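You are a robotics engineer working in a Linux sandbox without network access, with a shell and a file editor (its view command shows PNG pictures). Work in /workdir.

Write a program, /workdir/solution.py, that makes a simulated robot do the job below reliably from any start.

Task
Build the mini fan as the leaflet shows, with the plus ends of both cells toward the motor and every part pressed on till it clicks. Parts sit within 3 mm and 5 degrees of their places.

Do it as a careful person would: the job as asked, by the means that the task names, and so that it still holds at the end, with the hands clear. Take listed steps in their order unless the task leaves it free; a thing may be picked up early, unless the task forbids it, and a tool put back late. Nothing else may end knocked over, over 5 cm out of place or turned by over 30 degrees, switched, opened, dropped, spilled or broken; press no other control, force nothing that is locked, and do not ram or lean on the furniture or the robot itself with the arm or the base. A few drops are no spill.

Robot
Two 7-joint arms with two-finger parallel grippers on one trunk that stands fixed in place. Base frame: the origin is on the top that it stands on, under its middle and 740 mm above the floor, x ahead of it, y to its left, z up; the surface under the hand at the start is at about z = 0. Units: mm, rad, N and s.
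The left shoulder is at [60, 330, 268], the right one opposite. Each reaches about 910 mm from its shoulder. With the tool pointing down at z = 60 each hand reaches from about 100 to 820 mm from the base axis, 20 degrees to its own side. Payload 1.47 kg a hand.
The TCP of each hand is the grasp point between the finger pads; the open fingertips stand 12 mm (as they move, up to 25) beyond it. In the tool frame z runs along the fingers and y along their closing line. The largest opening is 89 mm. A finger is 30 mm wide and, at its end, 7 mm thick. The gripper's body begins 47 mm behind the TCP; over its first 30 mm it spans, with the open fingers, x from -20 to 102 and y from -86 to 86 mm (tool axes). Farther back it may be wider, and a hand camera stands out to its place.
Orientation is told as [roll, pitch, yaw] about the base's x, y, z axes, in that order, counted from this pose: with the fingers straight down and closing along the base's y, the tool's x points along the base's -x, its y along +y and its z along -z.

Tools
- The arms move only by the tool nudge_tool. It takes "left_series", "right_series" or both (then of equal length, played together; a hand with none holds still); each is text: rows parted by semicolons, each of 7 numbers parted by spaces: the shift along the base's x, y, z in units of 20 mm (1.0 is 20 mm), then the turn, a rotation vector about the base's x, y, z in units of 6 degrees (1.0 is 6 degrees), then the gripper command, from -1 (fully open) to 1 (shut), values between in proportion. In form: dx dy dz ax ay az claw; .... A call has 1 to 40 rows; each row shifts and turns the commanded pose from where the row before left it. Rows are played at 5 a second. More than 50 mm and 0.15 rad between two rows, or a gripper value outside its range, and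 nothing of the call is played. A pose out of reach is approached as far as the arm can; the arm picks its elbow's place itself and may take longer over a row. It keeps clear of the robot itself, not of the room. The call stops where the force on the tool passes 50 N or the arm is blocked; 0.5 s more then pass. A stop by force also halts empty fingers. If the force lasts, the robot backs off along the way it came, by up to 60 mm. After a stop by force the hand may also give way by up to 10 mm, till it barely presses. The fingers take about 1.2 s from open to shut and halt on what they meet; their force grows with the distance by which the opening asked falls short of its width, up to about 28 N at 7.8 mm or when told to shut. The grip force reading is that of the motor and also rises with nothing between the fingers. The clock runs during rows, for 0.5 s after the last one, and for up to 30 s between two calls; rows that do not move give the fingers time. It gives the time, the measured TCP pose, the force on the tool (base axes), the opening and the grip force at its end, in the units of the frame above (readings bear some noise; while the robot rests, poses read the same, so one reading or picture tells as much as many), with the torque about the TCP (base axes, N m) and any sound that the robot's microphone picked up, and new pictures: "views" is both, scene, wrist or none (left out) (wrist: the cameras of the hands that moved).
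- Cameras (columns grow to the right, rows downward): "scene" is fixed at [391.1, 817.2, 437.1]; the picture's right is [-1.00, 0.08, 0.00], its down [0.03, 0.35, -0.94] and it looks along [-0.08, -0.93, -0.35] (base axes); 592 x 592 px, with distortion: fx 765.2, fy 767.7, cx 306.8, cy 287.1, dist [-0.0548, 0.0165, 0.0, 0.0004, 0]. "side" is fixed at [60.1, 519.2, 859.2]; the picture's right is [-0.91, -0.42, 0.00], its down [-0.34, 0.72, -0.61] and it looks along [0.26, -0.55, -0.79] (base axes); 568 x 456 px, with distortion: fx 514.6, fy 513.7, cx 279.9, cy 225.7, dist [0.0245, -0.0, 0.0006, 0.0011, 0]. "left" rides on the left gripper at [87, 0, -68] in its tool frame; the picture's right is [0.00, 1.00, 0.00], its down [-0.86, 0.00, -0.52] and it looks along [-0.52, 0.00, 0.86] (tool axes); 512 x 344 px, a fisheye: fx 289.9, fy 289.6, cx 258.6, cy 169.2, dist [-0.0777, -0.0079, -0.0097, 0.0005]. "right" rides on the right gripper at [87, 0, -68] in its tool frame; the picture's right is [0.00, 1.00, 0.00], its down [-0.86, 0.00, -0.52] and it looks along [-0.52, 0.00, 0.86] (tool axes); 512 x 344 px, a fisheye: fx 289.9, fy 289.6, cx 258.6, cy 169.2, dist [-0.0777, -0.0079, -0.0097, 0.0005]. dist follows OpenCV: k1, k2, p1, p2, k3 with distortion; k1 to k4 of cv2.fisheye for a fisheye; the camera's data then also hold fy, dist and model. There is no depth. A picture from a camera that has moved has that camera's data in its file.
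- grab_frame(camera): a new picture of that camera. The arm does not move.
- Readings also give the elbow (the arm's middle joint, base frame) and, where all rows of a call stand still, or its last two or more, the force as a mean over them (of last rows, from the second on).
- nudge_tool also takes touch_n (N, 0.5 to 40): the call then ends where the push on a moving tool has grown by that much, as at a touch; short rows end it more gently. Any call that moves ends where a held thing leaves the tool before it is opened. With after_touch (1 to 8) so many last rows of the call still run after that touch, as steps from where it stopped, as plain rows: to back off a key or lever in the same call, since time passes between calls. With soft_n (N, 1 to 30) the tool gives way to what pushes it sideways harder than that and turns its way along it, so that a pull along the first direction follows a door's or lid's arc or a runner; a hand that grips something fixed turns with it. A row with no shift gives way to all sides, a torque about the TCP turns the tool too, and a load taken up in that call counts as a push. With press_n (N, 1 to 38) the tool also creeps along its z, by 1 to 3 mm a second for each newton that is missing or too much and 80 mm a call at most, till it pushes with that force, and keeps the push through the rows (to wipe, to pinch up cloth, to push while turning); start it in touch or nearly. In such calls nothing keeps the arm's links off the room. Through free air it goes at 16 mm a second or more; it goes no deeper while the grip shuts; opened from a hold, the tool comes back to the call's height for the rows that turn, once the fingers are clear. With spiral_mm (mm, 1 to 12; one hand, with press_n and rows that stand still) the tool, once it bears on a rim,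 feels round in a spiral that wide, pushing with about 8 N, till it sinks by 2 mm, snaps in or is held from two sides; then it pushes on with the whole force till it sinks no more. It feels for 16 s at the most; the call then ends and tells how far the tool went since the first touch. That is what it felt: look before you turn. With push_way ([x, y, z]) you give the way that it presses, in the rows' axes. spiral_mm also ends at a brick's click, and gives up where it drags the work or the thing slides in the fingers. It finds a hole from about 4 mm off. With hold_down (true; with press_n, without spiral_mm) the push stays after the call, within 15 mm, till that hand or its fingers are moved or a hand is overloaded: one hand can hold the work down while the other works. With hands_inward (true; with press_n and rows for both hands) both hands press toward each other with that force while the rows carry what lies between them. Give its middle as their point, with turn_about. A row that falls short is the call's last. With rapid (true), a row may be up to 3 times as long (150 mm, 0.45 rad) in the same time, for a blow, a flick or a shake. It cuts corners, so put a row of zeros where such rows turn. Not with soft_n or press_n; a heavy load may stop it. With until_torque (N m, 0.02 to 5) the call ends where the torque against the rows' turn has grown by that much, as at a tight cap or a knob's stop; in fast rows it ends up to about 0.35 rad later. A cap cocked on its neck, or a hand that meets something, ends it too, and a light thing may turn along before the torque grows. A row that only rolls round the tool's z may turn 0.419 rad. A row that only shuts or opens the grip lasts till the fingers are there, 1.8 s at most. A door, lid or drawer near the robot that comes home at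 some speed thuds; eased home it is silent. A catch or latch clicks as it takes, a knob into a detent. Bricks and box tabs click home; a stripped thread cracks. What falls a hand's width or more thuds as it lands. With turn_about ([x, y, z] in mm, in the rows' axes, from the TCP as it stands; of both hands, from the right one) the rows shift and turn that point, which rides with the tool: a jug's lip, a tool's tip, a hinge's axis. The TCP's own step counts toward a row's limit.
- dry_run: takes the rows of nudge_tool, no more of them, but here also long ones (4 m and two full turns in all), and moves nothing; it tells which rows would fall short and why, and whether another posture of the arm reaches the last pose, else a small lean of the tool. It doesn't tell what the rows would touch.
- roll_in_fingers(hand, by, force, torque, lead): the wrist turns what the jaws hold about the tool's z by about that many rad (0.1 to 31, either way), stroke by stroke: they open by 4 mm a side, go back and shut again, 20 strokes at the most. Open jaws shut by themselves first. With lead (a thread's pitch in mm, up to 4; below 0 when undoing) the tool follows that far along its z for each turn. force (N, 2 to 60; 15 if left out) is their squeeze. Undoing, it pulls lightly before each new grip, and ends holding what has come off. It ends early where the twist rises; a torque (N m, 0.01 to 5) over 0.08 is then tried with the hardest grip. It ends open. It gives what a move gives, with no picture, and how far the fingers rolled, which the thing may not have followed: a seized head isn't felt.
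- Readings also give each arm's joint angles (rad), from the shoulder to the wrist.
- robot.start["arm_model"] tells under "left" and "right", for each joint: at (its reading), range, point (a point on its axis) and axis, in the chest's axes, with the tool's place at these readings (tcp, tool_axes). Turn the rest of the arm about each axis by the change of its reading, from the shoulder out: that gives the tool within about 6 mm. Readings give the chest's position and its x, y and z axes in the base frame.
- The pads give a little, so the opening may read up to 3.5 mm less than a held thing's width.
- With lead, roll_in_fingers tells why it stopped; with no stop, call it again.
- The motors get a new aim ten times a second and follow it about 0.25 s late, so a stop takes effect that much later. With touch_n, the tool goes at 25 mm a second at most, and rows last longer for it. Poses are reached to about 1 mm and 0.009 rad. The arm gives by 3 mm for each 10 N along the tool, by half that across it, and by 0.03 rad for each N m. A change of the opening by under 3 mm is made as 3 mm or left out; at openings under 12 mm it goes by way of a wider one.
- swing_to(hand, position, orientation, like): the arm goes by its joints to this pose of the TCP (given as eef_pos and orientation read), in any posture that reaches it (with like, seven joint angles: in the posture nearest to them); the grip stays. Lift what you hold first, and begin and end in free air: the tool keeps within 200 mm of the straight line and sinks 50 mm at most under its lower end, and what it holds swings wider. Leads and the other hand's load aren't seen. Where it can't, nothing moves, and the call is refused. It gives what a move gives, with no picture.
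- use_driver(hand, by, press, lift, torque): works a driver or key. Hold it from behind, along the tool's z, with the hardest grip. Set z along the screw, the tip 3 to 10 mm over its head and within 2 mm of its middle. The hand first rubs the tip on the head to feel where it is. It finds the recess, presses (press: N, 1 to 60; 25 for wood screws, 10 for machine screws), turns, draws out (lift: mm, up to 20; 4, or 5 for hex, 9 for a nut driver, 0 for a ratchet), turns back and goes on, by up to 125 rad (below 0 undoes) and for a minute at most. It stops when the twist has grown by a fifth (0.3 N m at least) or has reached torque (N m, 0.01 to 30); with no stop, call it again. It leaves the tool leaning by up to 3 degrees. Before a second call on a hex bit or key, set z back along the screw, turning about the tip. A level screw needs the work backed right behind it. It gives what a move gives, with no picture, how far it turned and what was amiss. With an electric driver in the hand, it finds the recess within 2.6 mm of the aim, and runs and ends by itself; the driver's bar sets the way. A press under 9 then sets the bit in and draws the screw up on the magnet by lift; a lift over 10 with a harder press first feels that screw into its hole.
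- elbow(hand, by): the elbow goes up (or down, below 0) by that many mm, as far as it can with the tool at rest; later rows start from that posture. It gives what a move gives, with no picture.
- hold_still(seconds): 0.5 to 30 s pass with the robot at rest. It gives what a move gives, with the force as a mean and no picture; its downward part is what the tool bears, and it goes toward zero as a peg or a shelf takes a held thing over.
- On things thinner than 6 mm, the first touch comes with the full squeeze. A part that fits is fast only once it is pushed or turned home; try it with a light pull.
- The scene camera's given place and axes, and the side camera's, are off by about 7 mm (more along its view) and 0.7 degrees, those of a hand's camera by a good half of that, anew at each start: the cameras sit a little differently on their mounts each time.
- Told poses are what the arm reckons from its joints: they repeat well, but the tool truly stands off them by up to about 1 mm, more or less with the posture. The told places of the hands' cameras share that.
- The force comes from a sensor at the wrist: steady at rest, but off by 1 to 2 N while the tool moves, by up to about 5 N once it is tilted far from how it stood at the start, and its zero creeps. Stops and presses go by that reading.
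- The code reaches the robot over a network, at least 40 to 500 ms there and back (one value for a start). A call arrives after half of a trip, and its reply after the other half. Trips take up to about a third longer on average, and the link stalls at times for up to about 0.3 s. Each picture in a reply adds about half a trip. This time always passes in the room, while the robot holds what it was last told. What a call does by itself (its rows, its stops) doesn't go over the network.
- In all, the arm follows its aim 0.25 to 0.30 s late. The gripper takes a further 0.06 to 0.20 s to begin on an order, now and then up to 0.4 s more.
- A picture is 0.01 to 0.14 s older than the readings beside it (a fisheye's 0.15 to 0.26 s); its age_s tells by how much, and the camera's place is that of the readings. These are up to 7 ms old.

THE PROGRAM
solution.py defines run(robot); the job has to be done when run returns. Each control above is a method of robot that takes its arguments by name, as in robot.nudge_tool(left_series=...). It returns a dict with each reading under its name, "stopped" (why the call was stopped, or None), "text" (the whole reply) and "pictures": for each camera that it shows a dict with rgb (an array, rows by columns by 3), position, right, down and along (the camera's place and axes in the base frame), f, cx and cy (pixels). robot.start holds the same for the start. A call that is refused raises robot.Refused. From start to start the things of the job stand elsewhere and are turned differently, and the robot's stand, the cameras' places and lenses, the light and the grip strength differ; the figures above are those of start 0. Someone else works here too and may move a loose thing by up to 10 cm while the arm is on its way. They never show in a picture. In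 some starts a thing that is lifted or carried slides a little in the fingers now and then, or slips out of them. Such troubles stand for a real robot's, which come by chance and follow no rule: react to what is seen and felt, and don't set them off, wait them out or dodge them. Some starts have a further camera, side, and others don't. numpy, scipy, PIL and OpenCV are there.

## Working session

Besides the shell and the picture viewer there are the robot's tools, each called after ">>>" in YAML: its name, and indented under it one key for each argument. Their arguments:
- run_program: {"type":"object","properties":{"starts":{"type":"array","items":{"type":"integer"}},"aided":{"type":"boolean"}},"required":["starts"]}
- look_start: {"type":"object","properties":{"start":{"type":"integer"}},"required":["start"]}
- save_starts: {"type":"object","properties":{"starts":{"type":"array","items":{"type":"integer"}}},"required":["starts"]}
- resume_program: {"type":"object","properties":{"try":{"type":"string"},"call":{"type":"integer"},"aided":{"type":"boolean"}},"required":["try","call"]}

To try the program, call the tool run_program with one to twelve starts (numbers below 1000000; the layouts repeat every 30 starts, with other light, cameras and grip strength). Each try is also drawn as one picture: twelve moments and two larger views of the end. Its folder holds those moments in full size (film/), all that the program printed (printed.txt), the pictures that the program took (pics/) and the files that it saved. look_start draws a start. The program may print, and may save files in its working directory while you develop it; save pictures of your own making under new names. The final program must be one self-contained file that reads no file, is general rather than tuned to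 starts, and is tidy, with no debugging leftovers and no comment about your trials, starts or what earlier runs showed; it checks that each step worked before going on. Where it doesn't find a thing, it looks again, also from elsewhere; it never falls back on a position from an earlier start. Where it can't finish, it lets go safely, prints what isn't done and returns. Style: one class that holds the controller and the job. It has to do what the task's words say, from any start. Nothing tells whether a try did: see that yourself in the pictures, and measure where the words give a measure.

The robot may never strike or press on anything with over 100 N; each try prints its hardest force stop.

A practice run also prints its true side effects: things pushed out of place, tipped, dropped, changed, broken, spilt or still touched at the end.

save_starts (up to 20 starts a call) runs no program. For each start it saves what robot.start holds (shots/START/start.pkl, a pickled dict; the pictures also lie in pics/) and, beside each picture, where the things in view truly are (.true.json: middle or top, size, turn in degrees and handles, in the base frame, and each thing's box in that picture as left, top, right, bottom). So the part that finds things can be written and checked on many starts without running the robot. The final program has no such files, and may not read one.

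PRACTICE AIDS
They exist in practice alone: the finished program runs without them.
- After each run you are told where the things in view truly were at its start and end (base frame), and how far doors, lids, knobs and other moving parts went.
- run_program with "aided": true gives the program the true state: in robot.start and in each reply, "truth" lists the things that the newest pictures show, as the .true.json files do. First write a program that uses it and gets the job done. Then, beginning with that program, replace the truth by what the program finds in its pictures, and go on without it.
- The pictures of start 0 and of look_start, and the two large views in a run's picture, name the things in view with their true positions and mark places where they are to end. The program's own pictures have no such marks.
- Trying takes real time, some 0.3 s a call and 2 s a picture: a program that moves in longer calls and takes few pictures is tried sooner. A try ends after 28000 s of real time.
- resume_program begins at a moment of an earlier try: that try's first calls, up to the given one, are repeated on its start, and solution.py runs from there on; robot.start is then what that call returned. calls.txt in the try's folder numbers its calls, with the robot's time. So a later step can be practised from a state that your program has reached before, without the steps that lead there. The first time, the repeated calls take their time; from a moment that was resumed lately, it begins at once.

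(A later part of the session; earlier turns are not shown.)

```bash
            v=V(d); s=b.sight_stick(v); print(f,d['tag'],(s[:2,3]-b.arm.stick[:2,3]).round(1),round(math.degrees(heading(s)),1))
            b.arm.mount=CAL[f,d['hand']][0]
            for p in PARTS:
                print('    ',p.name,[(x.xy.round().tolist(),round(x.length),round(x.breadth),round(x.misfit,2)) for x in b.sight(p,v)])
            break
    if b.board is None: continue
    for a in b.arms: a.mount=CAL.get((f,a.name),CAL[f,'right'])[0]
    for d0,d1 in zip(D,D[1:]):
        if d0['tag'].endswith('look0') and d1['tag'].endswith('look1'):
            p=PARTS[int(d0['tag'][0])]; vs=[V(d0),V(d1)]; xy=b.pose[:2,3]; t0=time.time()
            bl=[x for x in b.sight(p,vs[0]) if np.linalg.norm(x.xy-xy)<30]
            if not bl: print('   none',d0['tag']); continue
            P=b.locate(p,vs,bl[0])
            t=min([t for t in d1['truth'] if p.name.split()[-1] in t['name']],key=lambda t:np.linalg.norm(np.array(t['centre'][:2])-xy))
            print('      ',d0['tag'],None if P is None else ((P[:2,3]-t['centre'][:2]).round(1),round(P[2,3]-b.arm.floor,1),Rotation.from_matrix(P[:3,:3]).as_euler('xyz',degrees=True).round(1)),'%.1fs'%(time.time()-t0))
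E
python t.py 2>&1 | cut -c1-200 | head -150
```

```text
runs/013_start3/data.pkl over_r [ 1.7 -7.2] -90.0
     motor [([284.0, -44.0], 18, 15, 0.11), ([348.0, 58.0], 18, 14, 0.17)]
     dish [([289.0, -119.0], 57, 57, 0.07)]
     propeller [([376.0, -38.0], 50, 46, 0.08)]
     cage [([390.0, -119.0], 70, 63, 0.14)]
     first cell [([269.0, 346.0], 40, 16, 0.09), ([319.0, 346.0], 41, 17, 0.15)]
     second cell [([269.0, 346.0], 40, 16, 0.09), ([319.0, 346.0], 41, 17, 0.15)]
     cover [([428.0, 338.0], 150, 44, 0.56)]
       0motor_look0 (array([1. , 0.7]), np.float64(-0.0), array([ -0. ,  -0. , -90.7])) 0.2s
       1dish_look0 (array([0.5, 0.6]), np.float64(0.0), array([ -0. ,   0. , -90.4])) 0.2s
       2propeller_look0 (array([ 1.3, -0.2]), np.float64(10.0), array([ -0. ,  -0. , -90.1])) 0.1s
       3cage_look0 (array([0.8, 0.7]), np.float64(-0.0), array([ -0. ,   0. , -90.1])) 0.1s
       4cell_look0 (array([-0.1, -0.6]), np.float64(7.0), array([  0. ,  -0. , -90.1])) 0.1s
       5cell_look0 (array([-0.6, -0.5]), np.float64(7.0), array([  0. ,  -0. , -90.1])) 0.1s
       6cover_look0 (array([-0.4, -0.1]), np.float64(-0.0), array([ -0. ,  -0. , -90.1])) 0.1s
runs/013_start8/data.pkl over_r [-2.2 -3.1] -90.0
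     motor [([232.0, -94.0], 19, 15, 0.05)]
     dish [([237.0, -168.0], 57, 57, 0.07)]
     propeller [([324.0, -90.0], 48, 45, 0.02)]
     cage [([338.0, -169.0], 70, 62, 0.11)]
     first cell [([218.0, 294.0], 42, 16, 0.06), ([268.0, 295.0], 43, 18, 0.21)]
     second cell [([218.0, 294.0], 42, 16, 0.06), ([268.0, 295.0], 43, 18, 0.21)]
     cover [([374.0, 287.0], 147, 41, 0.47)]
       0motor_look0 None 0.2s
       1dish_look0 (array([ 0.9, -0.2]), np.float64(-0.0), array([ -0. ,  -0. , -90.4])) 0.2s
       2propeller_look0 (array([ 0.7, -0.6]), np.float64(10.0), array([ -0. ,  -0. , -89.9])) 0.1s
       3cage_look0 (array([0.4, 0.1]), np.float64(-0.0), array([ -0. ,  -0. , -89.9])) 0.1s
       4cell_look0 (array([ 0.2, -1.5]), np.float64(7.0), array([  0. ,  -0. , -90.2])) 0.1s
       5cell_look0 (array([-0. , -0.4]), np.float64(7.5), array([  0. ,  -4.7, -89.5])) 0.1s
       6cover_look0 (array([ 0. , -1.8]), np.float64(2.7), array([  0. ,  -0.8, -89.5])) 0.1s
runs/014_start1/data.pkl over_r [-6.8 -6.7] -90.0
     motor [([280.0, -144.0], 20, 14, 0.07), ([345.0, -34.0], 31, 18, 0.59), ([352.0, 2.0], 37, 20, 0.9)]
     dish [([286.0, -218.0], 58, 57, 0.05)]
     propeller [([372.0, -139.0], 49, 48, 0.1)]
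     cage [([387.0, -219.0], 73, 63, 0.17)]
     first cell [([314.0, 241.0], 41, 16, 0.09), ([264.0, 241.0], 41, 16, 0.09)]
     second cell [([314.0, 241.0], 41, 16, 0.09), ([264.0, 241.0], 41, 16, 0.09)]
     cover [([421.0, 233.0], 141, 45, 0.51)]
       0motor_look0 (array([-0.1,  0.3]), np.float64(-0.0), array([ -0. ,  -0. , -90.8])) 0.2s
       1dish_look0 None 0.2s
       1dish_look0 (array([-0.2, -0.2]), np.float64(-0.0), array([ -0.,   0., -90.])) 0.2s
       2propeller_look0 (array([-0.1,  0.1]), np.float64(10.0), array([ -0.,   0., -90.])) 0.1s
       3cage_look0 (array([0.1, 0.3]), np.float64(-0.0), array([ -0.,   0., -90.])) 0.1s
       4cell_look0 (array([-0.2,  0.4]), np.float64(7.0), array([  0.,   0., -90.])) 0.1s
       5cell_look0 (array([-1. ,  0.5]), np.float64(7.0), array([ -0. ,   0. , -89.9])) 0.1s
       6cover_look0 (array([-0.2,  0.2]), np.float64(-0.0), array([ -0. ,   0. , -90.1])) 0.1s
runs/014_start15/data.pkl over_r [ 4.1 -2.4] -90.0
     motor [([232.0, -94.0], 20, 16, 0.06)]
     dish [([237.0, -170.0], 58, 57, 0.05)]
     propeller [([324.0, -90.0], 48, 47, 0.06)]
     cage [([338.0, -170.0], 70, 62, 0.12)]
     first cell [([219.0, 292.0], 41, 16, 0.09), ([268.0, 292.0], 40, 16, 0.11)]
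     second cell [([219.0, 292.0], 41, 16, 0.09), ([268.0, 292.0], 40, 16, 0.11)]
     cover [([375.0, 284.0], 145, 40, 0.44)]
       0motor_look0 (array([ 0.3, -0.6]), np.float64(0.0), array([ -0. ,  -0. , -89.9])) 0.2s
       1dish_look0 (array([ 0.6, -0.6]), np.float64(0.0), array([ -0. ,   0. , -90.4])) 0.2s
       2propeller_look0 (array([ 0.2, -0.6]), np.float64(10.0), array([ -0. ,   0. , -90.1])) 0.1s
       3cage_look0 (array([-0.1, -0.2]), np.float64(0.0), array([ -0. ,   0. , -90.1])) 0.1s
       4cell_look0 (array([ 0.3, -0.6]), np.float64(7.0), array([  0.,   0., -90.])) 0.1s
       5cell_look0 (array([ 0.5, -0.4]), np.float64(7.0), array([  0.,  -0., -90.])) 0.1s
       5cell_look0 (array([ 0.4, -0.5]), np.float64(7.0), array([ -0. ,   0. , -89.9])) 0.1s
       6cover_look0 (array([ 0.6, -1.2]), np.float64(0.0), array([  0. ,  -0. , -90.1])) 0.1s
runs/014_start2/data.pkl over_r [-4.8  1.7] -90.0
     motor [([283.0, -142.0], 20, 15, 0.0)]
     dish [([288.0, -215.0], 58, 56, 0.07)]
     propeller [([374.0, -136.0], 48, 46, 0.06)]
     cage [([388.0, -215.0], 71, 62, 0.13)]
     first cell [([264.0, 244.0], 41, 15, 0.02), ([314.0, 244.0], 42, 17, 0.13)]
     second cell [([264.0, 244.0], 41, 15, 0.02), ([314.0, 244.0], 42, 17, 0.13)]
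     cover [([422.0, 238.0], 142, 44, 0.5)]
       0motor_look0 (array([-0.2,  0.6]), np.float64(-0.0), array([  0. ,  -0. , -89.6])) 0.2s
       1dish_look0 (array([0.1, 0.4]), np.float64(-0.0), array([ -0. ,   0. , -89.7])) 0.2s
       2propeller_look0 (array([-0.1,  0.5]), np.float64(10.0), array([ -0. ,   0. , -89.4])) 0.1s
       3cage_look0 (array([0.3, 0.2]), np.float64(-0.0), array([ -0. ,   0. , -89.4])) 0.1s
       4cell_look0 (array([0.1, 0.9]), np.float64(8.9), array([  0. ,   2.3, -88.9])) 0.1s
       5cell_look0 (array([ 0.6, -0.1]), np.float64(7.0), array([  0. ,  -0. , -89.7])) 0.1s
       6cover_look0 (array([-2. , -0.1]), np.float64(-2.0), array([-10.1,  -0.6, -89.4])) 0.1s
runs/014_start25/data.pkl over_r [-3.4 -1.1] -90.0
     motor [([280.0, -245.0], 19, 15, 0.05), ([493.0, -289.0], 24, 12, 0.41)]
     dish [([285.0, -319.0], 59, 58, 0.02)]
     propeller [([372.0, -241.0], 48, 47, 0.07)]
     cage [([385.0, -319.0], 76, 61, 0.19)]
     first cell [([314.0, 138.0], 43, 16, 0.09), ([265.0, 139.0], 42, 17, 0.12)]
     second cell [([314.0, 138.0], 43, 16, 0.09), ([265.0, 139.0], 42, 17, 0.12)]
     cover [([421.0, 132.0], 132, 43, 0.41)]
       0motor_look0 (array([0.5, 0.2]), np.float64(-0.0), array([ -0. ,   0. , -90.6])) 0.2s
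       1dish_look0 (array([0.6, 0.4]), np.float64(-0.0), array([ -0. ,   0. , -89.7])) 0.2s
       2propeller_look0 (array([0.6, 0.1]), np.float64(10.0), array([ -0.,   0., -90.])) 0.1s
       3cage_look0 (array([0.6, 0.2]), np.float64(-0.0), array([ -0.,   0., -90.])) 0.1s
       4cell_look0 (array([-0. ,  0.4]), np.float64(7.0), array([  0. ,   0. , -90.2])) 0.1s
       5cell_look0 (array([0. , 0.3]), np.float64(7.0), array([  0. ,   0. , -90.1])) 0.1s
       6cover_look0 (array([0.3, 0.3]), np.float64(-0.0), array([ -0.,   0., -90.])) 0.1s
runs/014_start4/data.pkl over_r [-5.6  0.4] -90.5
     motor [([231.0, -194.0], 19, 15, 0.05)]
     dish [([237.0, -268.0], 60, 57, 0.02)]
     propeller [([323.0, -190.0], 49, 47, 0.09)]
     cage [([337.0, -269.0], 74, 62, 0.19)]
     first cell [([263.0, 191.0], 41, 15, 0.02), ([214.0, 191.0], 41, 16, 0.09)]
     second cell [([263.0, 191.0], 41, 15, 0.02), ([214.0, 191.0], 41, 16, 0.09)]
     cover [([368.0, 184.0], 137, 40, 0.36)]
       0motor_look0 (array([-0.1,  0.2]), np.float64(-0.0), array([ -0. ,  -0. , -89.7])) 0.2s
       0motor_look0 (array([1.2, 0.8]), np.float64(0.0), array([ -0. ,  -0. , -90.4])) 0.2s
       1dish_look0 (array([-0.3, -1.5]), np.float64(0.0), array([ -0. ,  -0. , -89.7])) 0.2s
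       2propeller_look0 (array([-0.3, -0.8]), np.float64(10.0), array([ -0. ,  -0. , -89.6])) 0.1s
       3cage_look0 (array([-0.4, -1.3]), np.float64(-0.0), array([ -0. ,   0. , -89.6])) 0.1s
       4cell_look0 (array([-0.6, -1.2]), np.float64(7.0), array([  0. ,  -0. , -89.5])) 0.1s
       5cell_look0 (array([-1. , -1.4]), np.float64(7.0), array([  0. ,  -0. , -89.5])) 0.1s
       6cover_look0 (array([-0.5, -1.1]), np.float64(-0.0), array([ -0. ,   0. , -89.5])) 0.1s
runs/014_start5/data.pkl over_r [-5.6 -3.1] -90.0
     motor [([286.0, -192.0], 18, 14, 0.17)]
     dish [([291.0, -265.0], 59, 56, 0.07)]
     propeller [([381.0, -189.0], 51, 48, 0.13)]
     cage [([393.0, -269.0], 76, 63, 0.22)]
     first cell [([274.0, 198.0], 42, 16, 0.06), ([326.0, 199.0], 43, 16, 0.09)]
     second cell [([274.0, 198.0], 42, 16, 0.06), ([326.0, 199.0], 43, 16, 0.09)]
     cover [([438.0, 193.0], 143, 45, 0.53)]
       0motor_look0 (array([-0.3,  0.8]), np.float64(-0.0), array([  0. ,  -0. , -91.1])) 0.2s
       1dish_look0 (array([0.3, 0.5]), np.float64(0.0), array([ -0. ,  -0. , -91.5])) 0.2s
       2propeller_look0 (array([-0. ,  0.7]), np.float64(10.0), array([ -0. ,  -0. , -90.2])) 0.1s
       3cage_look0 (array([0.3, 0.7]), np.float64(0.0), array([  0. ,  -0. , -90.2])) 0.1s
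       4cell_look0 (array([-0. ,  0.5]), np.float64(7.0), array([ -0. ,   0. , -90.1])) 0.1s
       5cell_look0 (array([ 0.4, -0.7]), np.float64(4.7), array([  0. ,  -1.7, -90.9])) 0.1s
       6cover_look0 (array([0.3, 1.6]), np.float64(2.0), array([  3.3,  -0.2, -90.4])) 0.1s
runs/014_start6/data.pkl over_r [ 0.7 -9.1] -90.0
     motor [([280.0, -144.0], 19, 16, 0.12)]
     dish [([286.0, -218.0], 58, 57, 0.05)]
     propeller [([372.0, -141.0], 50, 46, 0.08)]
     cage [([386.0, -219.0], 74, 63, 0.18)]
     first cell [([264.0, 240.0], 40, 16, 0.11), ([314.0, 240.0], 42, 17, 0.13)]
     second cell [([264.0, 240.0], 40, 16, 0.11), ([314.0, 240.0], 42, 17, 0.13)]
     cover [([420.0, 232.0], 140, 45, 0.51)]
       0motor_look0 (array([0.3, 0.7]), np.float64(0.0), array([ -0. ,  -0. , -90.1])) 0.2s
       1dish_look0 (array([0.3, 0.6]), np.float64(-0.0), array([ -0. ,   0. , -89.8])) 0.2s
       1dish_look0 (array([-0.3,  0.1]), np.float64(-0.0), array([ -0. ,   0. , -89.2])) 0.2s
       2propeller_look0 (array([0.2, 0.5]), np.float64(10.0), array([ -0. ,   0. , -89.8])) 0.1s
       3cage_look0 (array([0.3, 0.5]), np.float64(0.0), array([ -0. ,   0. , -89.8])) 0.1s
       4cell_look0 (array([-0.5,  0.5]), np.float64(7.0), array([  0. ,   0. , -90.1])) 0.1s
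       5cell_look0 (array([-0.4,  0.7]), np.float64(7.0), array([  0. ,   0. , -89.8])) 0.1s
       6cover_look0 (array([-0.2,  0.4]), np.float64(-0.0), array([ -0. ,   0. , -89.9])) 0.1s
runs/014_start7/data.pkl over_r [-2.9 -0.5] -89.3
     motor [([282.0, -142.0], 19, 16, 0.12), ([348.0, -33.0], 31, 21, 0.75)]
     dish [([287.0, -216.0], 58, 56, 0.08)]
     propeller [([374.0, -138.0], 48, 47, 0.07)]
     cage [([387.0, -218.0], 73, 62, 0.17)]
     first cell [([268.0, 246.0], 41, 16, 0.09), ([318.0, 246.0], 41, 17, 0.15)]
     second cell [([268.0, 246.0], 41, 16, 0.09), ([318.0, 246.0], 41, 17, 0.15)]
     cover [([425.0, 239.0], 145, 46, 0.56)]
       0motor_look0 (array([0.1, 0.8]), np.float64(-0.0), array([ -0. ,  -0. , -90.3])) 0.2s
       1dish_look0 (array([0.2, 0.5]), np.float64(-0.0), array([ -0. ,   0. , -89.2])) 0.2s
       2propeller_look0 (array([0.3, 0.8]), np.float64(10.0), array([ -0.,   0., -90.])) 0.1s
```

```bash
cd /workdir && ls && ls dev runs && wc -l dev/main.py && cat dev/mk.sh && cat dev/wrap.py
```

```text
cal.pkl
corr0.npy
dev
m1.png
m2.png
m3.png
m4.png
m_side.png
pics
runs
shots
show_truth.py
show_truth2.py
solution.py
start0
t.py
t2.py
vc0.pkl
dev:
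aided1.py
aided2.py
base.py
data.py
dm.py
geo.py
kin.py
main.py
mk.sh
mont.py
p.sh
v1.py
vis.py
wrap.py

runs:
003_start0
004_start25
005_start0
006_start0
007_start0
008_start0
009_start0
010_start0
011_start0
012_start0
013_start3
013_start8
014_start1
014_start15
014_start2
014_start25
014_start4
014_start5
014_start6
014_start7
015_start8
844 dev/main.py
#!/bin/sh
cd /workdir; cat dev/main.py dev/wrap.py "$@" > solution.py; python -m py_compile solution.py && wc -l solution.py


# ======== development harness (not part of the final program) ========
import pickle, traceback, sys, time
_LOG = open('log.txt', 'w'); _PICS = []; _B = []
def L(*a):
    t = _B[0].reading.get('time_s') if _B else ''
    print(t, *a, file=_LOG, flush=True)
def _fmt(x):
    if isinstance(x, np.ndarray) and x.shape == (4, 4):
        return 'P(%.1f,%.1f,%.1f|%.1f,%.1f,%.1f)' % (*x[:3, 3], *Rotation.from_matrix(x[:3, :3]).as_euler('xyz', degrees=True))
    if isinstance(x, np.ndarray): return str(x.round(2).tolist()) if x.size < 30 else 'arr'
    if isinstance(x, (float, np.floating)): return '%.2f' % x
    if isinstance(x, Record): return getattr(x, 'name', None) or ('blob' + str(x.xy.round().tolist()) + '%.0fx%.0f' % (x.length, x.breadth) if hasattr(x, 'xy') else 'view')
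    if isinstance(x, (list, tuple)): return '[' + ','.join(map(_fmt, x[:6])) + ']'
    return str(x)
class _Proxy:
    def __init__(s, r): s.r = r; s.start = r.start; s.Refused = r.Refused
    def __getattr__(s, n):
        def f(**k):
            try: rep = getattr(s.r, n)(**k)
            except s.r.Refused as e: L('REFUSED', n, str(e)[:300]); raise
            for l in rep['text'].split('\n'):
                if l.startswith('heard') or 'stopped' in l or 'out of reach' in l or 'fall short' in l: L('   !!', n, l[:260])
            if n == 'swing_to': L('   swing', k['hand'], _B[0].reading[k['hand'] + '_joint angles'], '->', rep[k['hand'] + '_joint angles'], rep[k['hand'] + '_eef_pos'])
            if n == 'grab_frame':
                b = _B[0]; tag = '%d_%s' % (len(b.done), sys._getframe(2).f_code.co_name)
                _PICS.append(dict(tag=tag, hand=k['camera'], pic=rep['pictures'][k['camera']], truth=rep.get('truth'), mount=b.arm.mount.copy(), floor=b.arm.floor, stick=b.arm.stick,
                                  state={a: v for a, v in rep.items() if a not in ('pictures', 'truth')}))
                nm = PARTS[min(len(b.done), 6)].name.split()[-1]
                L('   pic', len(_PICS) - 1, tag, [(t['centre'], t['yaw'], t['tilt'], t['foot_top_z'][0]) for t in rep.get('truth') or [] if nm in t['name']])
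            if n == 'nudge_tool' and sys._getframe(3).f_code.co_name == 'push':
                fr = sys._getframe(3).f_locals; h = _B[0].arm.name
                off = np.array(rep[h + '_eef_pos']) - fr['home'][:3, 3]; F = np.array(rep[h + '_contact_force']) - fr['idle']
                _STEPS.append('%.1f:%.0f' % (off[2], F[2]) + ('(%.1f,%.1f|%.0f,%.0f)' % (*off[:2], *F[:2]) if np.linalg.norm(F) > 1.5 else ''))
            return rep
        return f
_STEPS = []
def _trace(name, extra=None):
    g = getattr(FanBuilder, name)
    def f(self, *a, **k):
        r = g(self, *a, **k)
        if name != 'fit' or sys._getframe(1).f_code.co_name != '<genexpr>':
            L(name, ' '.join(map(_fmt, a)) if name != 'adjust' else len(a[0]), '=>', _fmt(r), extra(self) if extra else '')
        return r
    setattr(FanBuilder, name, f)
def _steps(s):
    t = ' '.join(_STEPS); _STEPS.clear(); return t
for _n in ('sight_stick', 'sight', 'locate', 'fit', 'insert', 'set_down', 'press', 'build_in', 'sits'): _trace(_n)
_trace('push', _steps)
_trace('adjust', lambda s: _fmt(s.arm.stick) + ' ' + str(np.r_[s.arm.mount[:3], np.degrees(s.arm.mount[3:])].round(2).tolist()))
_trace('feel_board', lambda s: '%.2f' % s.arm.floor)
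for _n in ('pick', 'check_hold'): _trace(_n, lambda s: _fmt(s.held.pose) + ' ' + _fmt(s.pose) + ' w%.1f' % s.read('opening') if s.held else 'EMPTY')
def run(robot):
    b = FanBuilder(_Proxy(robot)); _B.append(b)
    try: TEST(b) if 'TEST' in globals() else b.run()
    except Exception: L(traceback.format_exc()); print('CRASH', traceback.format_exc()[-600:])
    finally:
        L('END done', len(b.done)); pickle.dump(_PICS, open('data.pkl', 'wb'))
```

```bash
cd /workdir && sed -n 1,420p dev/main.py
```

```text
"""Builds the mini fan: motor, dish, propeller, cage, two cells and the cover go onto the stick.

Poses are 4 x 4 matrices in the base frame, in mm.  A hand's pose has its origin at the TCP, z up the
fingers, y along their closing line and x the way its camera looks.  The stick's pose has its origin
on the board under the middle of the cell holder and x toward the motor.  A part's pose has the
stick's axes once the part is home.
"""
import math
import re
from types import SimpleNamespace as Record

import cv2
import numpy as np
from scipy.optimize import least_squares
from scipy.spatial.transform import Rotation

UP = np.array([0.0, 0.0, 1.0])


def frame(position=(0, 0, 0), turn=(0, 0, 0)):
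    pose = np.eye(4)
    pose[:3, :3], pose[:3, 3] = Rotation.from_rotvec(turn).as_matrix(), position
    return pose


def spin(angle):
    return frame(turn=angle * UP)


def placed(pose, points):
    return np.asarray(points, float) @ pose[:3, :3].T + pose[:3, 3]


def wrap(angle):
    return (angle + math.pi) % math.tau - math.pi


def heading(pose):
    return math.atan2(pose[1, 0], pose[0, 0])


def tilt(pose):
    return math.acos(min(pose[2, 2], 1))


def shortest_turn(start, end):
    """The rotation vector that takes one unit vector to another."""
    axis = np.cross(start, end)
    return axis * math.atan2(np.linalg.norm(axis), start @ end) / max(np.linalg.norm(axis), 1e-9)


def rings(*levels, flats=99):
    """Points on level circles, each given as (radius, height), cut off by two flats."""
    angle = np.linspace(0, math.tau, 48, endpoint=False)
    return np.vstack([np.c_[r * np.cos(angle), np.clip(r * np.sin(angle), -flats, flats), np.full(48, z)]
                      for r, z in levels])


def corners(x, y, *heights):
    return np.array([[i * x, j * y, z] for z in heights for i, j in ((1, 1), (-1, 1), (-1, -1), (1, -1))], float)


# The parts, in the leaflet's order.
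#   shapes: convex pieces of one colour, seen as a solid's outline, a flat face or a flat hole
#   blob: height, length and breadth of the first shape seen from above
#   rests: heights of the origin when the part lies level;  free: the axis that it is round about
#   width, hold: the opening and the TCP's height over the origin when it is held
#   seat: its place on the stick;  entry: how far above that it first touches
#   guided: below this height it keeps its way by itself
#   top, thumb: the height and the opening at which the fingertips press it home
CELL = dict(shapes=[("solid", "blue", rings((7, -25), (7, 14))[:, ::-1]),
                    ("solid", "grey", rings((7, 14), (7, 23.8))[:, ::-1])],
            blob=(7, 42, 15), rests=[7], free=0, width=14, hold=21.5, entry=14, guided=6, top=7, thumb=0)
PARTS = [
    Record(name="motor", seat=(115.5, -8, 3),
           shapes=[("face", "grey", rings((10, 24), flats=7.2)),
                   ("solid", "warm", rings((9.9, 0), (9.9, 3), flats=7.7))],
           blob=(24, 20, 15), rests=[0], free=None, width=15, hold=42, entry=13, guided=5, top=24.6, thumb=8),
    Record(name="dish", seat=(115.5, -8, 16),
           shapes=[("solid", "pink", rings((29, 0), (29, 7.4), (25.7, 11.6))),
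                   ("hole", "pink", corners(9.8, 7.75, 2.8))],
           blob=(6, 60, 58), rests=[0], free=None, width=58, hold=23.7, entry=12, guided=5, top=12, thumb=48),
    Record(name="propeller", seat=(115.5, -8, 30),
           shapes=[("solid", "teal", rings((22.9, 0.8), (22.9, 7)))],
           blob=(12, 47, 45), rests=[0, 10], free=2, width=46, hold=25, entry=7, guided=3.3, top=11, thumb=0),
    Record(name="cage", seat=(115.5, -8, 24),
           shapes=[("solid", "warm", rings((29.7, 0), (29.7, 6), (29.6, 16), (20.6, 21.8)))],
           blob=(10, 64, 60), rests=[0], free=2, width=59, hold=23.5, entry=5, guided=2.8, top=22, thumb=0),
    Record(name="first cell", seat=(28, 0, 19), **CELL),
    Record(name="second cell", seat=(-28, 0, 19), **CELL),
    Record(name="cover", seat=(0, 0, 9.5),
           shapes=[("solid", "warm", corners(59.3, 13.05, 0, 18.8))],
           blob=(10, 122, 31), rests=[0], free=None, width=26, hold=31, entry=16, guided=3.3, top=20, thumb=0),
]
SIGNS = np.array([[x, 0, 11.5] for x in (38.2, 17.87, -17.87, -38.2)])  # + and - in the cell holder
STICK = Record(middle=34, length=225, breadth=42, height=26, head=46)  # with its cradle; head: the finished guard
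BOARD_THICKNESS = 25
FULL_OPENING = 88.7
MAP = np.stack(np.meshgrid(np.arange(20., 580), np.arange(-520., 520), indexing="ij"), -1)  # 1 mm a cell

# How far a fit may move a part, along and about its own axes.
LEVEL = (3, 3, 0.05, 0.002, 0.002, 0.1)
LOOSE = (10, 10, 10, 0.4, 0.4, 0.4)
HELD = (3, 2, 3, 0.04, 0.15, 0.06)


class FanBuilder:
    def __init__(self, robot):
        self.robot = robot
        self.reading = robot.start
        self.arms = [Record(name=name, side=side, shoulder=np.array([60.0, 330 * side]), claw=-1, parked=False,
                            mount=np.zeros(6), floor=BOARD_THICKNESS, stick=None)
                     for name, side in (("left", 1), ("right", -1))]
        self.sounds = []
        self.done = []
        self.held = None
        self.board = None
        self.wide_view = None
        self.near_views = []

    # ------------------------------------------------------------------ moving

    def read(self, name):
        return np.array(self.reading[f"{self.arm.name}_{name}"], float)

    @property
    def pose(self):
        return frame(self.read("eef_pos"), Rotation.from_euler("xyz", self.read("orientation")).as_rotvec())

    def note(self, reply):
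        self.reading = reply
        for line in reply["text"].splitlines():
            if line.startswith("heard"):
                self.sounds += re.findall("snap|pop", line)

    def clicked(self):
        return self.sounds.count("snap") > self.sounds.count("pop")

    @staticmethod
    def fingertip(opening):
        """How far the fingertips stand beyond the TCP."""
        return math.sqrt(55 ** 2 - (opening / 2 - 8.9) ** 2) - 30

    def bearing(self, point):
        """The way from the shoulder to a point, counted toward the other arm."""
        x, y = point[:2] - self.arm.shoulder
        return math.atan2(-self.arm.side * y, x)

    def wrist(self, pose):
        """The last joint's angle at this pose, with the elbow straight up."""
        return wrap(self.bearing(pose[:3, 3]) - math.pi + self.arm.side * heading(pose))

    def rows(self, start, end, step=30, turn_step=0.13):
        """Rows for a straight way between two poses, turning the way round that the wrist allows."""
        turn = wrap(heading(end) - heading(start))
        if abs(turn) > 0.3:
            drift = self.bearing(end[:3, 3]) - self.bearing(start[:3, 3])
            wrist = self.read("joint angles")[6] + drift + self.arm.side * turn
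            if abs(wrist) > math.pi:
                turn -= self.arm.side * math.copysign(math.tau, wrist)
        lean, last = (Rotation.from_matrix((spin(-heading(p)) @ p)[:3, :3]).as_rotvec() for p in (start, end))
        shift = end[:3, 3] - start[:3, 3]
        count = 1 + int(max(np.linalg.norm(shift) / step, (abs(turn) + np.linalg.norm(last - lean)) / turn_step))
        t = np.linspace(0, 1, count + 1)[:, None]
        way = Rotation.from_rotvec((heading(start) + t * turn) * UP) * Rotation.from_rotvec(lean + t * (last - lean))
        return [np.r_[shift / count, turn] for turn in (way[1:] * way[:-1].inv()).as_rotvec()]

    def series(self, rows):
        units = np.array([20] * 3 + [math.radians(6)] * 3)
        text = ";".join(" ".join(f"{value:.5f}" for value in (*(row / units), self.arm.claw)) for row in rows)
        return {f"{self.arm.name}_series": text}

    def play(self, rows, **options):
        """Plays rows; False if they were stopped."""
        for first in range(0, len(rows), 40):
            self.note(self.robot.nudge_tool(**self.series(rows[first:first + 40]), **options))
            if self.reading["stopped"]:
                return False
        return True

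    def shift(self, by):
        return self.play([np.r_[by, 0, 0, 0]])

    def move(self, target, step=30, **options):
        """Goes straight to a pose and comes to rest; False if a touch or the loss of the load cut it short."""
        for _ in range(2):
            if self.play(self.rows(self.pose, target, step) + [np.zeros(6)] * 2, **options):
                return True
            if options or self.held:
                return False
        raise RuntimeError(f"the {self.arm.name} arm is blocked")

    def land(self, target, **options):
        """As move, and takes out what error is left."""
        if not self.move(target, step=10, **options):
            return False
        for _ in range(2):
            error = target[:3, 3] - self.pose[:3, 3]
            if np.abs(error).max() < 0.5 or np.linalg.norm(error) > 4:
                break
            self.shift(error)
        return np.linalg.norm(target[:3, 3] - self.pose[:3, 3]) < 4

    def rise(self, height, step=20):
        """Goes straight up until the TCP is at least this far over the board."""
        lack = self.arm.floor + height - self.pose[2, 3]
        return lack < 1 or self.move(frame(lack * UP) @ self.pose, step)

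    def grip(self, opening):
        self.arm.claw = max(1 - 2 * opening / FULL_OPENING, -1)
        self.shift(np.zeros(3))

    def in_reach(self, *poses):
        rows = [row for start, end in zip((self.pose, *poses), poses) for row in self.rows(start, end, 60, 0.6)]
        return "fall short" not in self.robot.dry_run(**self.series(rows))["text"]

    def swing(self, target):
        """Takes the empty hand to an upright pose high over the board, with the elbow straight up."""
        self.rise(135)
        position = target[:3, 3]
        stretch = np.linalg.norm(position[:2] - self.arm.shoulder)
        like = [self.bearing(position), (stretch - 450) / 280, 0, 2.3, 0, 1.1, self.wrist(target)]
        try:
            self.note(self.robot.swing_to(hand=self.arm.name, position=position.tolist(),
                                          orientation=[0, 0, heading(target)], like=like))
        except self.robot.Refused:
            self.move(target)

    def stand(self, xy, height, yaw):
        """An upright pose over a place, kept clear of the arm's own column."""
        out = np.asarray(xy[:2], float) - self.arm.shoulder
        out *= max(1, 235 / np.linalg.norm(out))
        return frame([*(self.arm.shoulder + out), self.arm.floor + height], yaw * UP)

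    def park(self):
        """Goes up, clear of the leaflet, and out to the side."""
        if self.arm.parked:
            return
        self.rise(110)
        high = self.pose
        high[0, 3], high[2, 3] = min(high[0, 3], 400), max(high[2, 3], 345)
        self.move(high, step=45)
        self.swing(frame([280, 520 * self.arm.side, 340], self.arm.side * math.pi / 2 * UP))
        self.arm.parked = True

    def use(self, arm):
        if arm is not self.arm:
            self.park()
        self.arm = arm
        if arm.parked:
            arm.parked = False
            self.overview()

    # ------------------------------------------------------------------ seeing

    def look(self):
        self.note(self.robot.hold_still(seconds=0.5))
        self.note(self.robot.grab_frame(camera=self.arm.name))
        return self.view_of(self.reading["pictures"][self.arm.name])

    def view_of(self, picture):
        """A picture with its camera and its colours, which are balanced on the green of the board."""
        rgb = picture["rgb"].astype(np.float32)
        soft = cv2.GaussianBlur(rgb, (0, 0), 0.8) + 8
        red, blue = np.log(soft[..., 0] / soft[..., 1]), np.log(soft[..., 2] / soft[..., 1])
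        green = (red < -0.2) & (blue < -0.15) & (soft[..., 1] > 60)
        light = soft.max(2) / 165
        if green.mean() > 0.02:
            red -= np.median(red[green]) + 0.45
            blue -= np.median(blue[green]) + 0.52
            light *= 165 / np.median(soft[..., 1][green])
        tint, hue = np.hypot(red, blue), np.degrees(np.arctan2(blue, red))

        def sector(low, high, least):
            return (hue > low) & (hue < high) & (tint > least)

        masks = dict(board=sector(-143, -120, 0.25), teal=sector(-180, -144, 0.3), pink=sector(5, 50, 0.25),
                     warm=sector(-100, -25, 0.45) & (light > 0.28), blue=sector(95, 170, 0.25),
                     grey=(tint < 0.17) & (light > 0.42))
        told = np.eye(4)
        told[:3] = np.c_[picture["right"], picture["down"], picture["along"], picture["position"]]
        return Record(rgb=rgb, masks={name: mask.astype(np.float32) for name, mask in masks.items()},
                      told=told, arm=self.arm, hand=self.pose, dist=picture["dist"],
                      f=np.array([picture["f"], picture["fy"]]), centre=np.array([picture["cx"], picture["cy"]]))

    @staticmethod
    def camera(view):
        return view.told @ frame(view.arm.mount[:3], view.arm.mount[3:])

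    def project(self, view, points):
        seen = placed(np.linalg.inv(self.camera(view)), points)
        radius = np.maximum(np.hypot(seen[..., 0], seen[..., 1]), 1e-9)
        angle = np.arctan2(radius, seen[..., 2])
        bent = np.where(angle < 1.05, angle * np.polyval([*view.dist[::-1], 1], angle ** 2), 9)
        return view.centre + view.f * seen[..., :2] * (bent / radius)[..., None]

    @staticmethod
    def sample(image, pixels):
        return cv2.remap(image, pixels.astype(np.float32), None, cv2.INTER_LINEAR)

    def plan(self, view, image, height):
        """An image of a view laid out on the map, for things at this height over the board."""
        points = np.dstack([MAP, np.full(MAP.shape[:2], view.arm.floor + height)])
        return self.sample(image, self.project(view, points))

    @staticmethod
    def blobs(mask):
        """Middle, length, breadth and heading of each patch on the map."""
        for contour in cv2.findContours(mask.astype(np.uint8), cv2.RETR_EXTERNAL, cv2.CHAIN_APPROX_SIMPLE)[0]:
            box = cv2.boxPoints(cv2.minAreaRect(contour))[:, ::-1] + MAP[0, 0]
            short, long = sorted((box[1] - box[0], box[2] - box[1]), key=np.linalg.norm)
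            yield Record(xy=box.mean(0), length=np.linalg.norm(long) + 1, breadth=np.linalg.norm(short) + 1,
                         yaw=math.atan2(long[1], long[0]))

    @staticmethod
    def on_map(image, points):
        cell = np.clip(np.rint(np.asarray(points)[..., :2] - MAP[0, 0]), 0, np.array(image.shape) - 1).astype(int)
        return image[cell[..., 0], cell[..., 1]]

    def clearance(self, views):
        """For each place on the map, how far the bare board reaches round it."""
        bare = np.any([self.plan(view, view.masks["board"], 0) > 0.5 for view in views], 0).astype(np.uint8)
        return cv2.distanceTransform(cv2.medianBlur(bare, 3), cv2.DIST_L2, 3)

    def free_spot(self, views, near, radius):
        cost = np.linalg.norm(MAP - near[:2], axis=2) + 50 * np.maximum(radius - self.clearance(views), 0)
        cost += 5 * np.maximum(np.abs(np.linalg.norm(MAP - self.arm.shoulder, axis=2) - 420) - 170, 0)
        return MAP[np.unravel_index(cost.argmin(), cost.shape)]

    def overview(self, number=0):
        x, y, yaw = ((270, 60, 0), (270, 220, 0), (300, -80, 0), (330, 60, math.pi))[number]
        self.swing(frame([x, y * self.arm.side, 300], yaw * UP))
        self.grip(FULL_OPENING)
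        self.wide_view = self.look()

    # ------------------------------------------------------------------ the stick and the cameras

    def sight_stick(self, view):
        """The stick's rough pose: the long thing on the board, with its white switch toward the motor."""
        bare = (self.plan(view, view.masks["board"], 0) > 0.5).astype(np.uint8)
        contours = cv2.findContours(bare, cv2.RETR_EXTERNAL, cv2.CHAIN_APPROX_SIMPLE)[0]
        if not contours:
            return None
        self.board = cv2.fillConvexPoly(np.zeros_like(bare), cv2.convexHull(max(contours, key=cv2.contourArea)), 1)
        things = cv2.erode(self.board, np.ones((9, 9))) & (self.plan(view, view.masks["board"], 8) < 0.5)
        white = cv2.blur(self.plan(view, view.masks["grey"] * view.rgb.mean(2), 14), (9, 9))
        for blob in self.blobs(cv2.morphologyEx(things, cv2.MORPH_OPEN, np.ones((5, 5)))):
            if abs(blob.length - STICK.length) < 30 and abs(blob.breadth - STICK.breadth) < 20:
                poses = [frame([*blob.xy, self.arm.floor], yaw * UP) @ frame([-STICK.middle, 0, 0])
                         for yaw in (blob.yaw, blob.yaw + math.pi)]
                switch = [[x, y, 0] for x in range(67, 88, 2) for y in (-4, 0, 4)]
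                return max(poses, key=lambda pose: self.on_map(white, placed(pose, switch)).max())
        return None

    def signs(self, view, reach):
        """The signs of the cell holder that a view shows, as (view, sign, pixel), sought this far round."""
        signs = SIGNS[2 * sum(part.free == 0 for part in self.done):]
        if not len(signs):
            return []
        scale = 3
        half = np.array([reach + 48, reach + 12]) * scale
        cells = np.stack(np.indices(2 * half + 1), -1)

        def pixels(cells):
            points = np.concatenate([(cells - half) / scale, np.full_like(cells[..., :1], SIGNS[0, 2], float)], -1)
            return self.project(view, placed(self.arm.stick, points))

        image = self.sample(view.rgb.mean(2), pixels(cells))
        disc = cv2.getStructuringElement(cv2.MORPH_ELLIPSE, (6 * scale + 1,) * 2)
        spots = cv2.morphologyEx(cv2.GaussianBlur(image, (0, 0), 1), cv2.MORPH_TOPHAT, disc)
        spots = cv2.GaussianBlur(spots, (0, 0), 1.3 * scale) - cv2.GaussianBlur(spots, (0, 0), 3 * scale)
        spots = cv2.dilate(np.sqrt(np.maximum(spots, 0)), np.ones((5, 5)))
        n, matches = reach * scale, []
        for angle in np.radians(np.linspace(-reach, reach, 11) / 4):
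            pattern = np.rint(placed(spin(angle), signs)[:, :2] * scale).astype(int) + half
            score = sum(spots[i - n:i + n + 1, j - n:j + n + 1] for i, j in pattern)
            matches.append((score.max(), pattern + np.unravel_index(score.argmax(), score.shape) - n))
        found = []
        for sign, middle in zip(signs, max(matches, key=lambda match: match[0])[1]):
            for _ in range(4):
                distance = np.linalg.norm(cells - middle, axis=2) / scale
                inner, rim = distance <= 4, (distance > 4) & (distance < 5.2)
                slope = np.dstack([cells - middle, np.ones(image.shape)])
                rest = image - slope @ np.linalg.lstsq(slope[rim], image[rim], rcond=None)[0]
                peak = rest[inner].max()
                weight = np.maximum(rest[inner] - 0.3 * peak, 1e-9)
                middle = weight @ cells[inner] / weight.sum()
            if peak > max(20, 6 * rest[rim].std()):
                found.append((view, sign, pixels(middle)))
        return found

    def adjust(self, signs, stick_play, mount_play):
        """Moves the stick, and the camera on its mount, until the signs lie where they were seen."""
        arm, stick, mount = self.arm, self.arm.stick, self.arm.mount
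        play = np.r_[stick_play * np.array([1, 1, 0.01]), mount_play * np.array([1, 1, 1.5, 0.002, 0.002, 0.002])]

        def errors(change):
            x, y, yaw, *rest = change * play
            arm.stick, arm.mount = stick @ frame([x, y, 0], yaw * UP), mount + rest
            misses = [self.project(view, placed(arm.stick, sign)) - pixel for view, sign, pixel in signs]
            return np.r_[np.ravel(misses) / 0.3, change]

        misses = errors(least_squares(errors, np.zeros(9), loss="soft_l1").x)[:-9] * 0.3
        return np.linalg.norm(misses.reshape(-1, 2), axis=1)

    def feel_board(self, xy):
        """Takes the board's height from a touch with the fingertips."""
        opening, yaw = 30, self.arm.side * math.pi / 2
        self.swing(self.stand(xy, 135, yaw))
        self.grip(opening)
        self.move(self.stand(xy, self.fingertip(opening) + 30, yaw))
        self.move(self.stand(xy, self.fingertip(opening) + 6, yaw), step=4, touch_n=5)
        self.shift(2 * UP)
        idle = self.read("contact_force")
        for _ in range(25):
            self.shift(-1.2 * UP)
            if self.read("contact_force")[2] - idle[2] > 3:
                self.arm.floor = self.pose[2, 3] - self.fingertip(opening)
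                self.rise(90)
```

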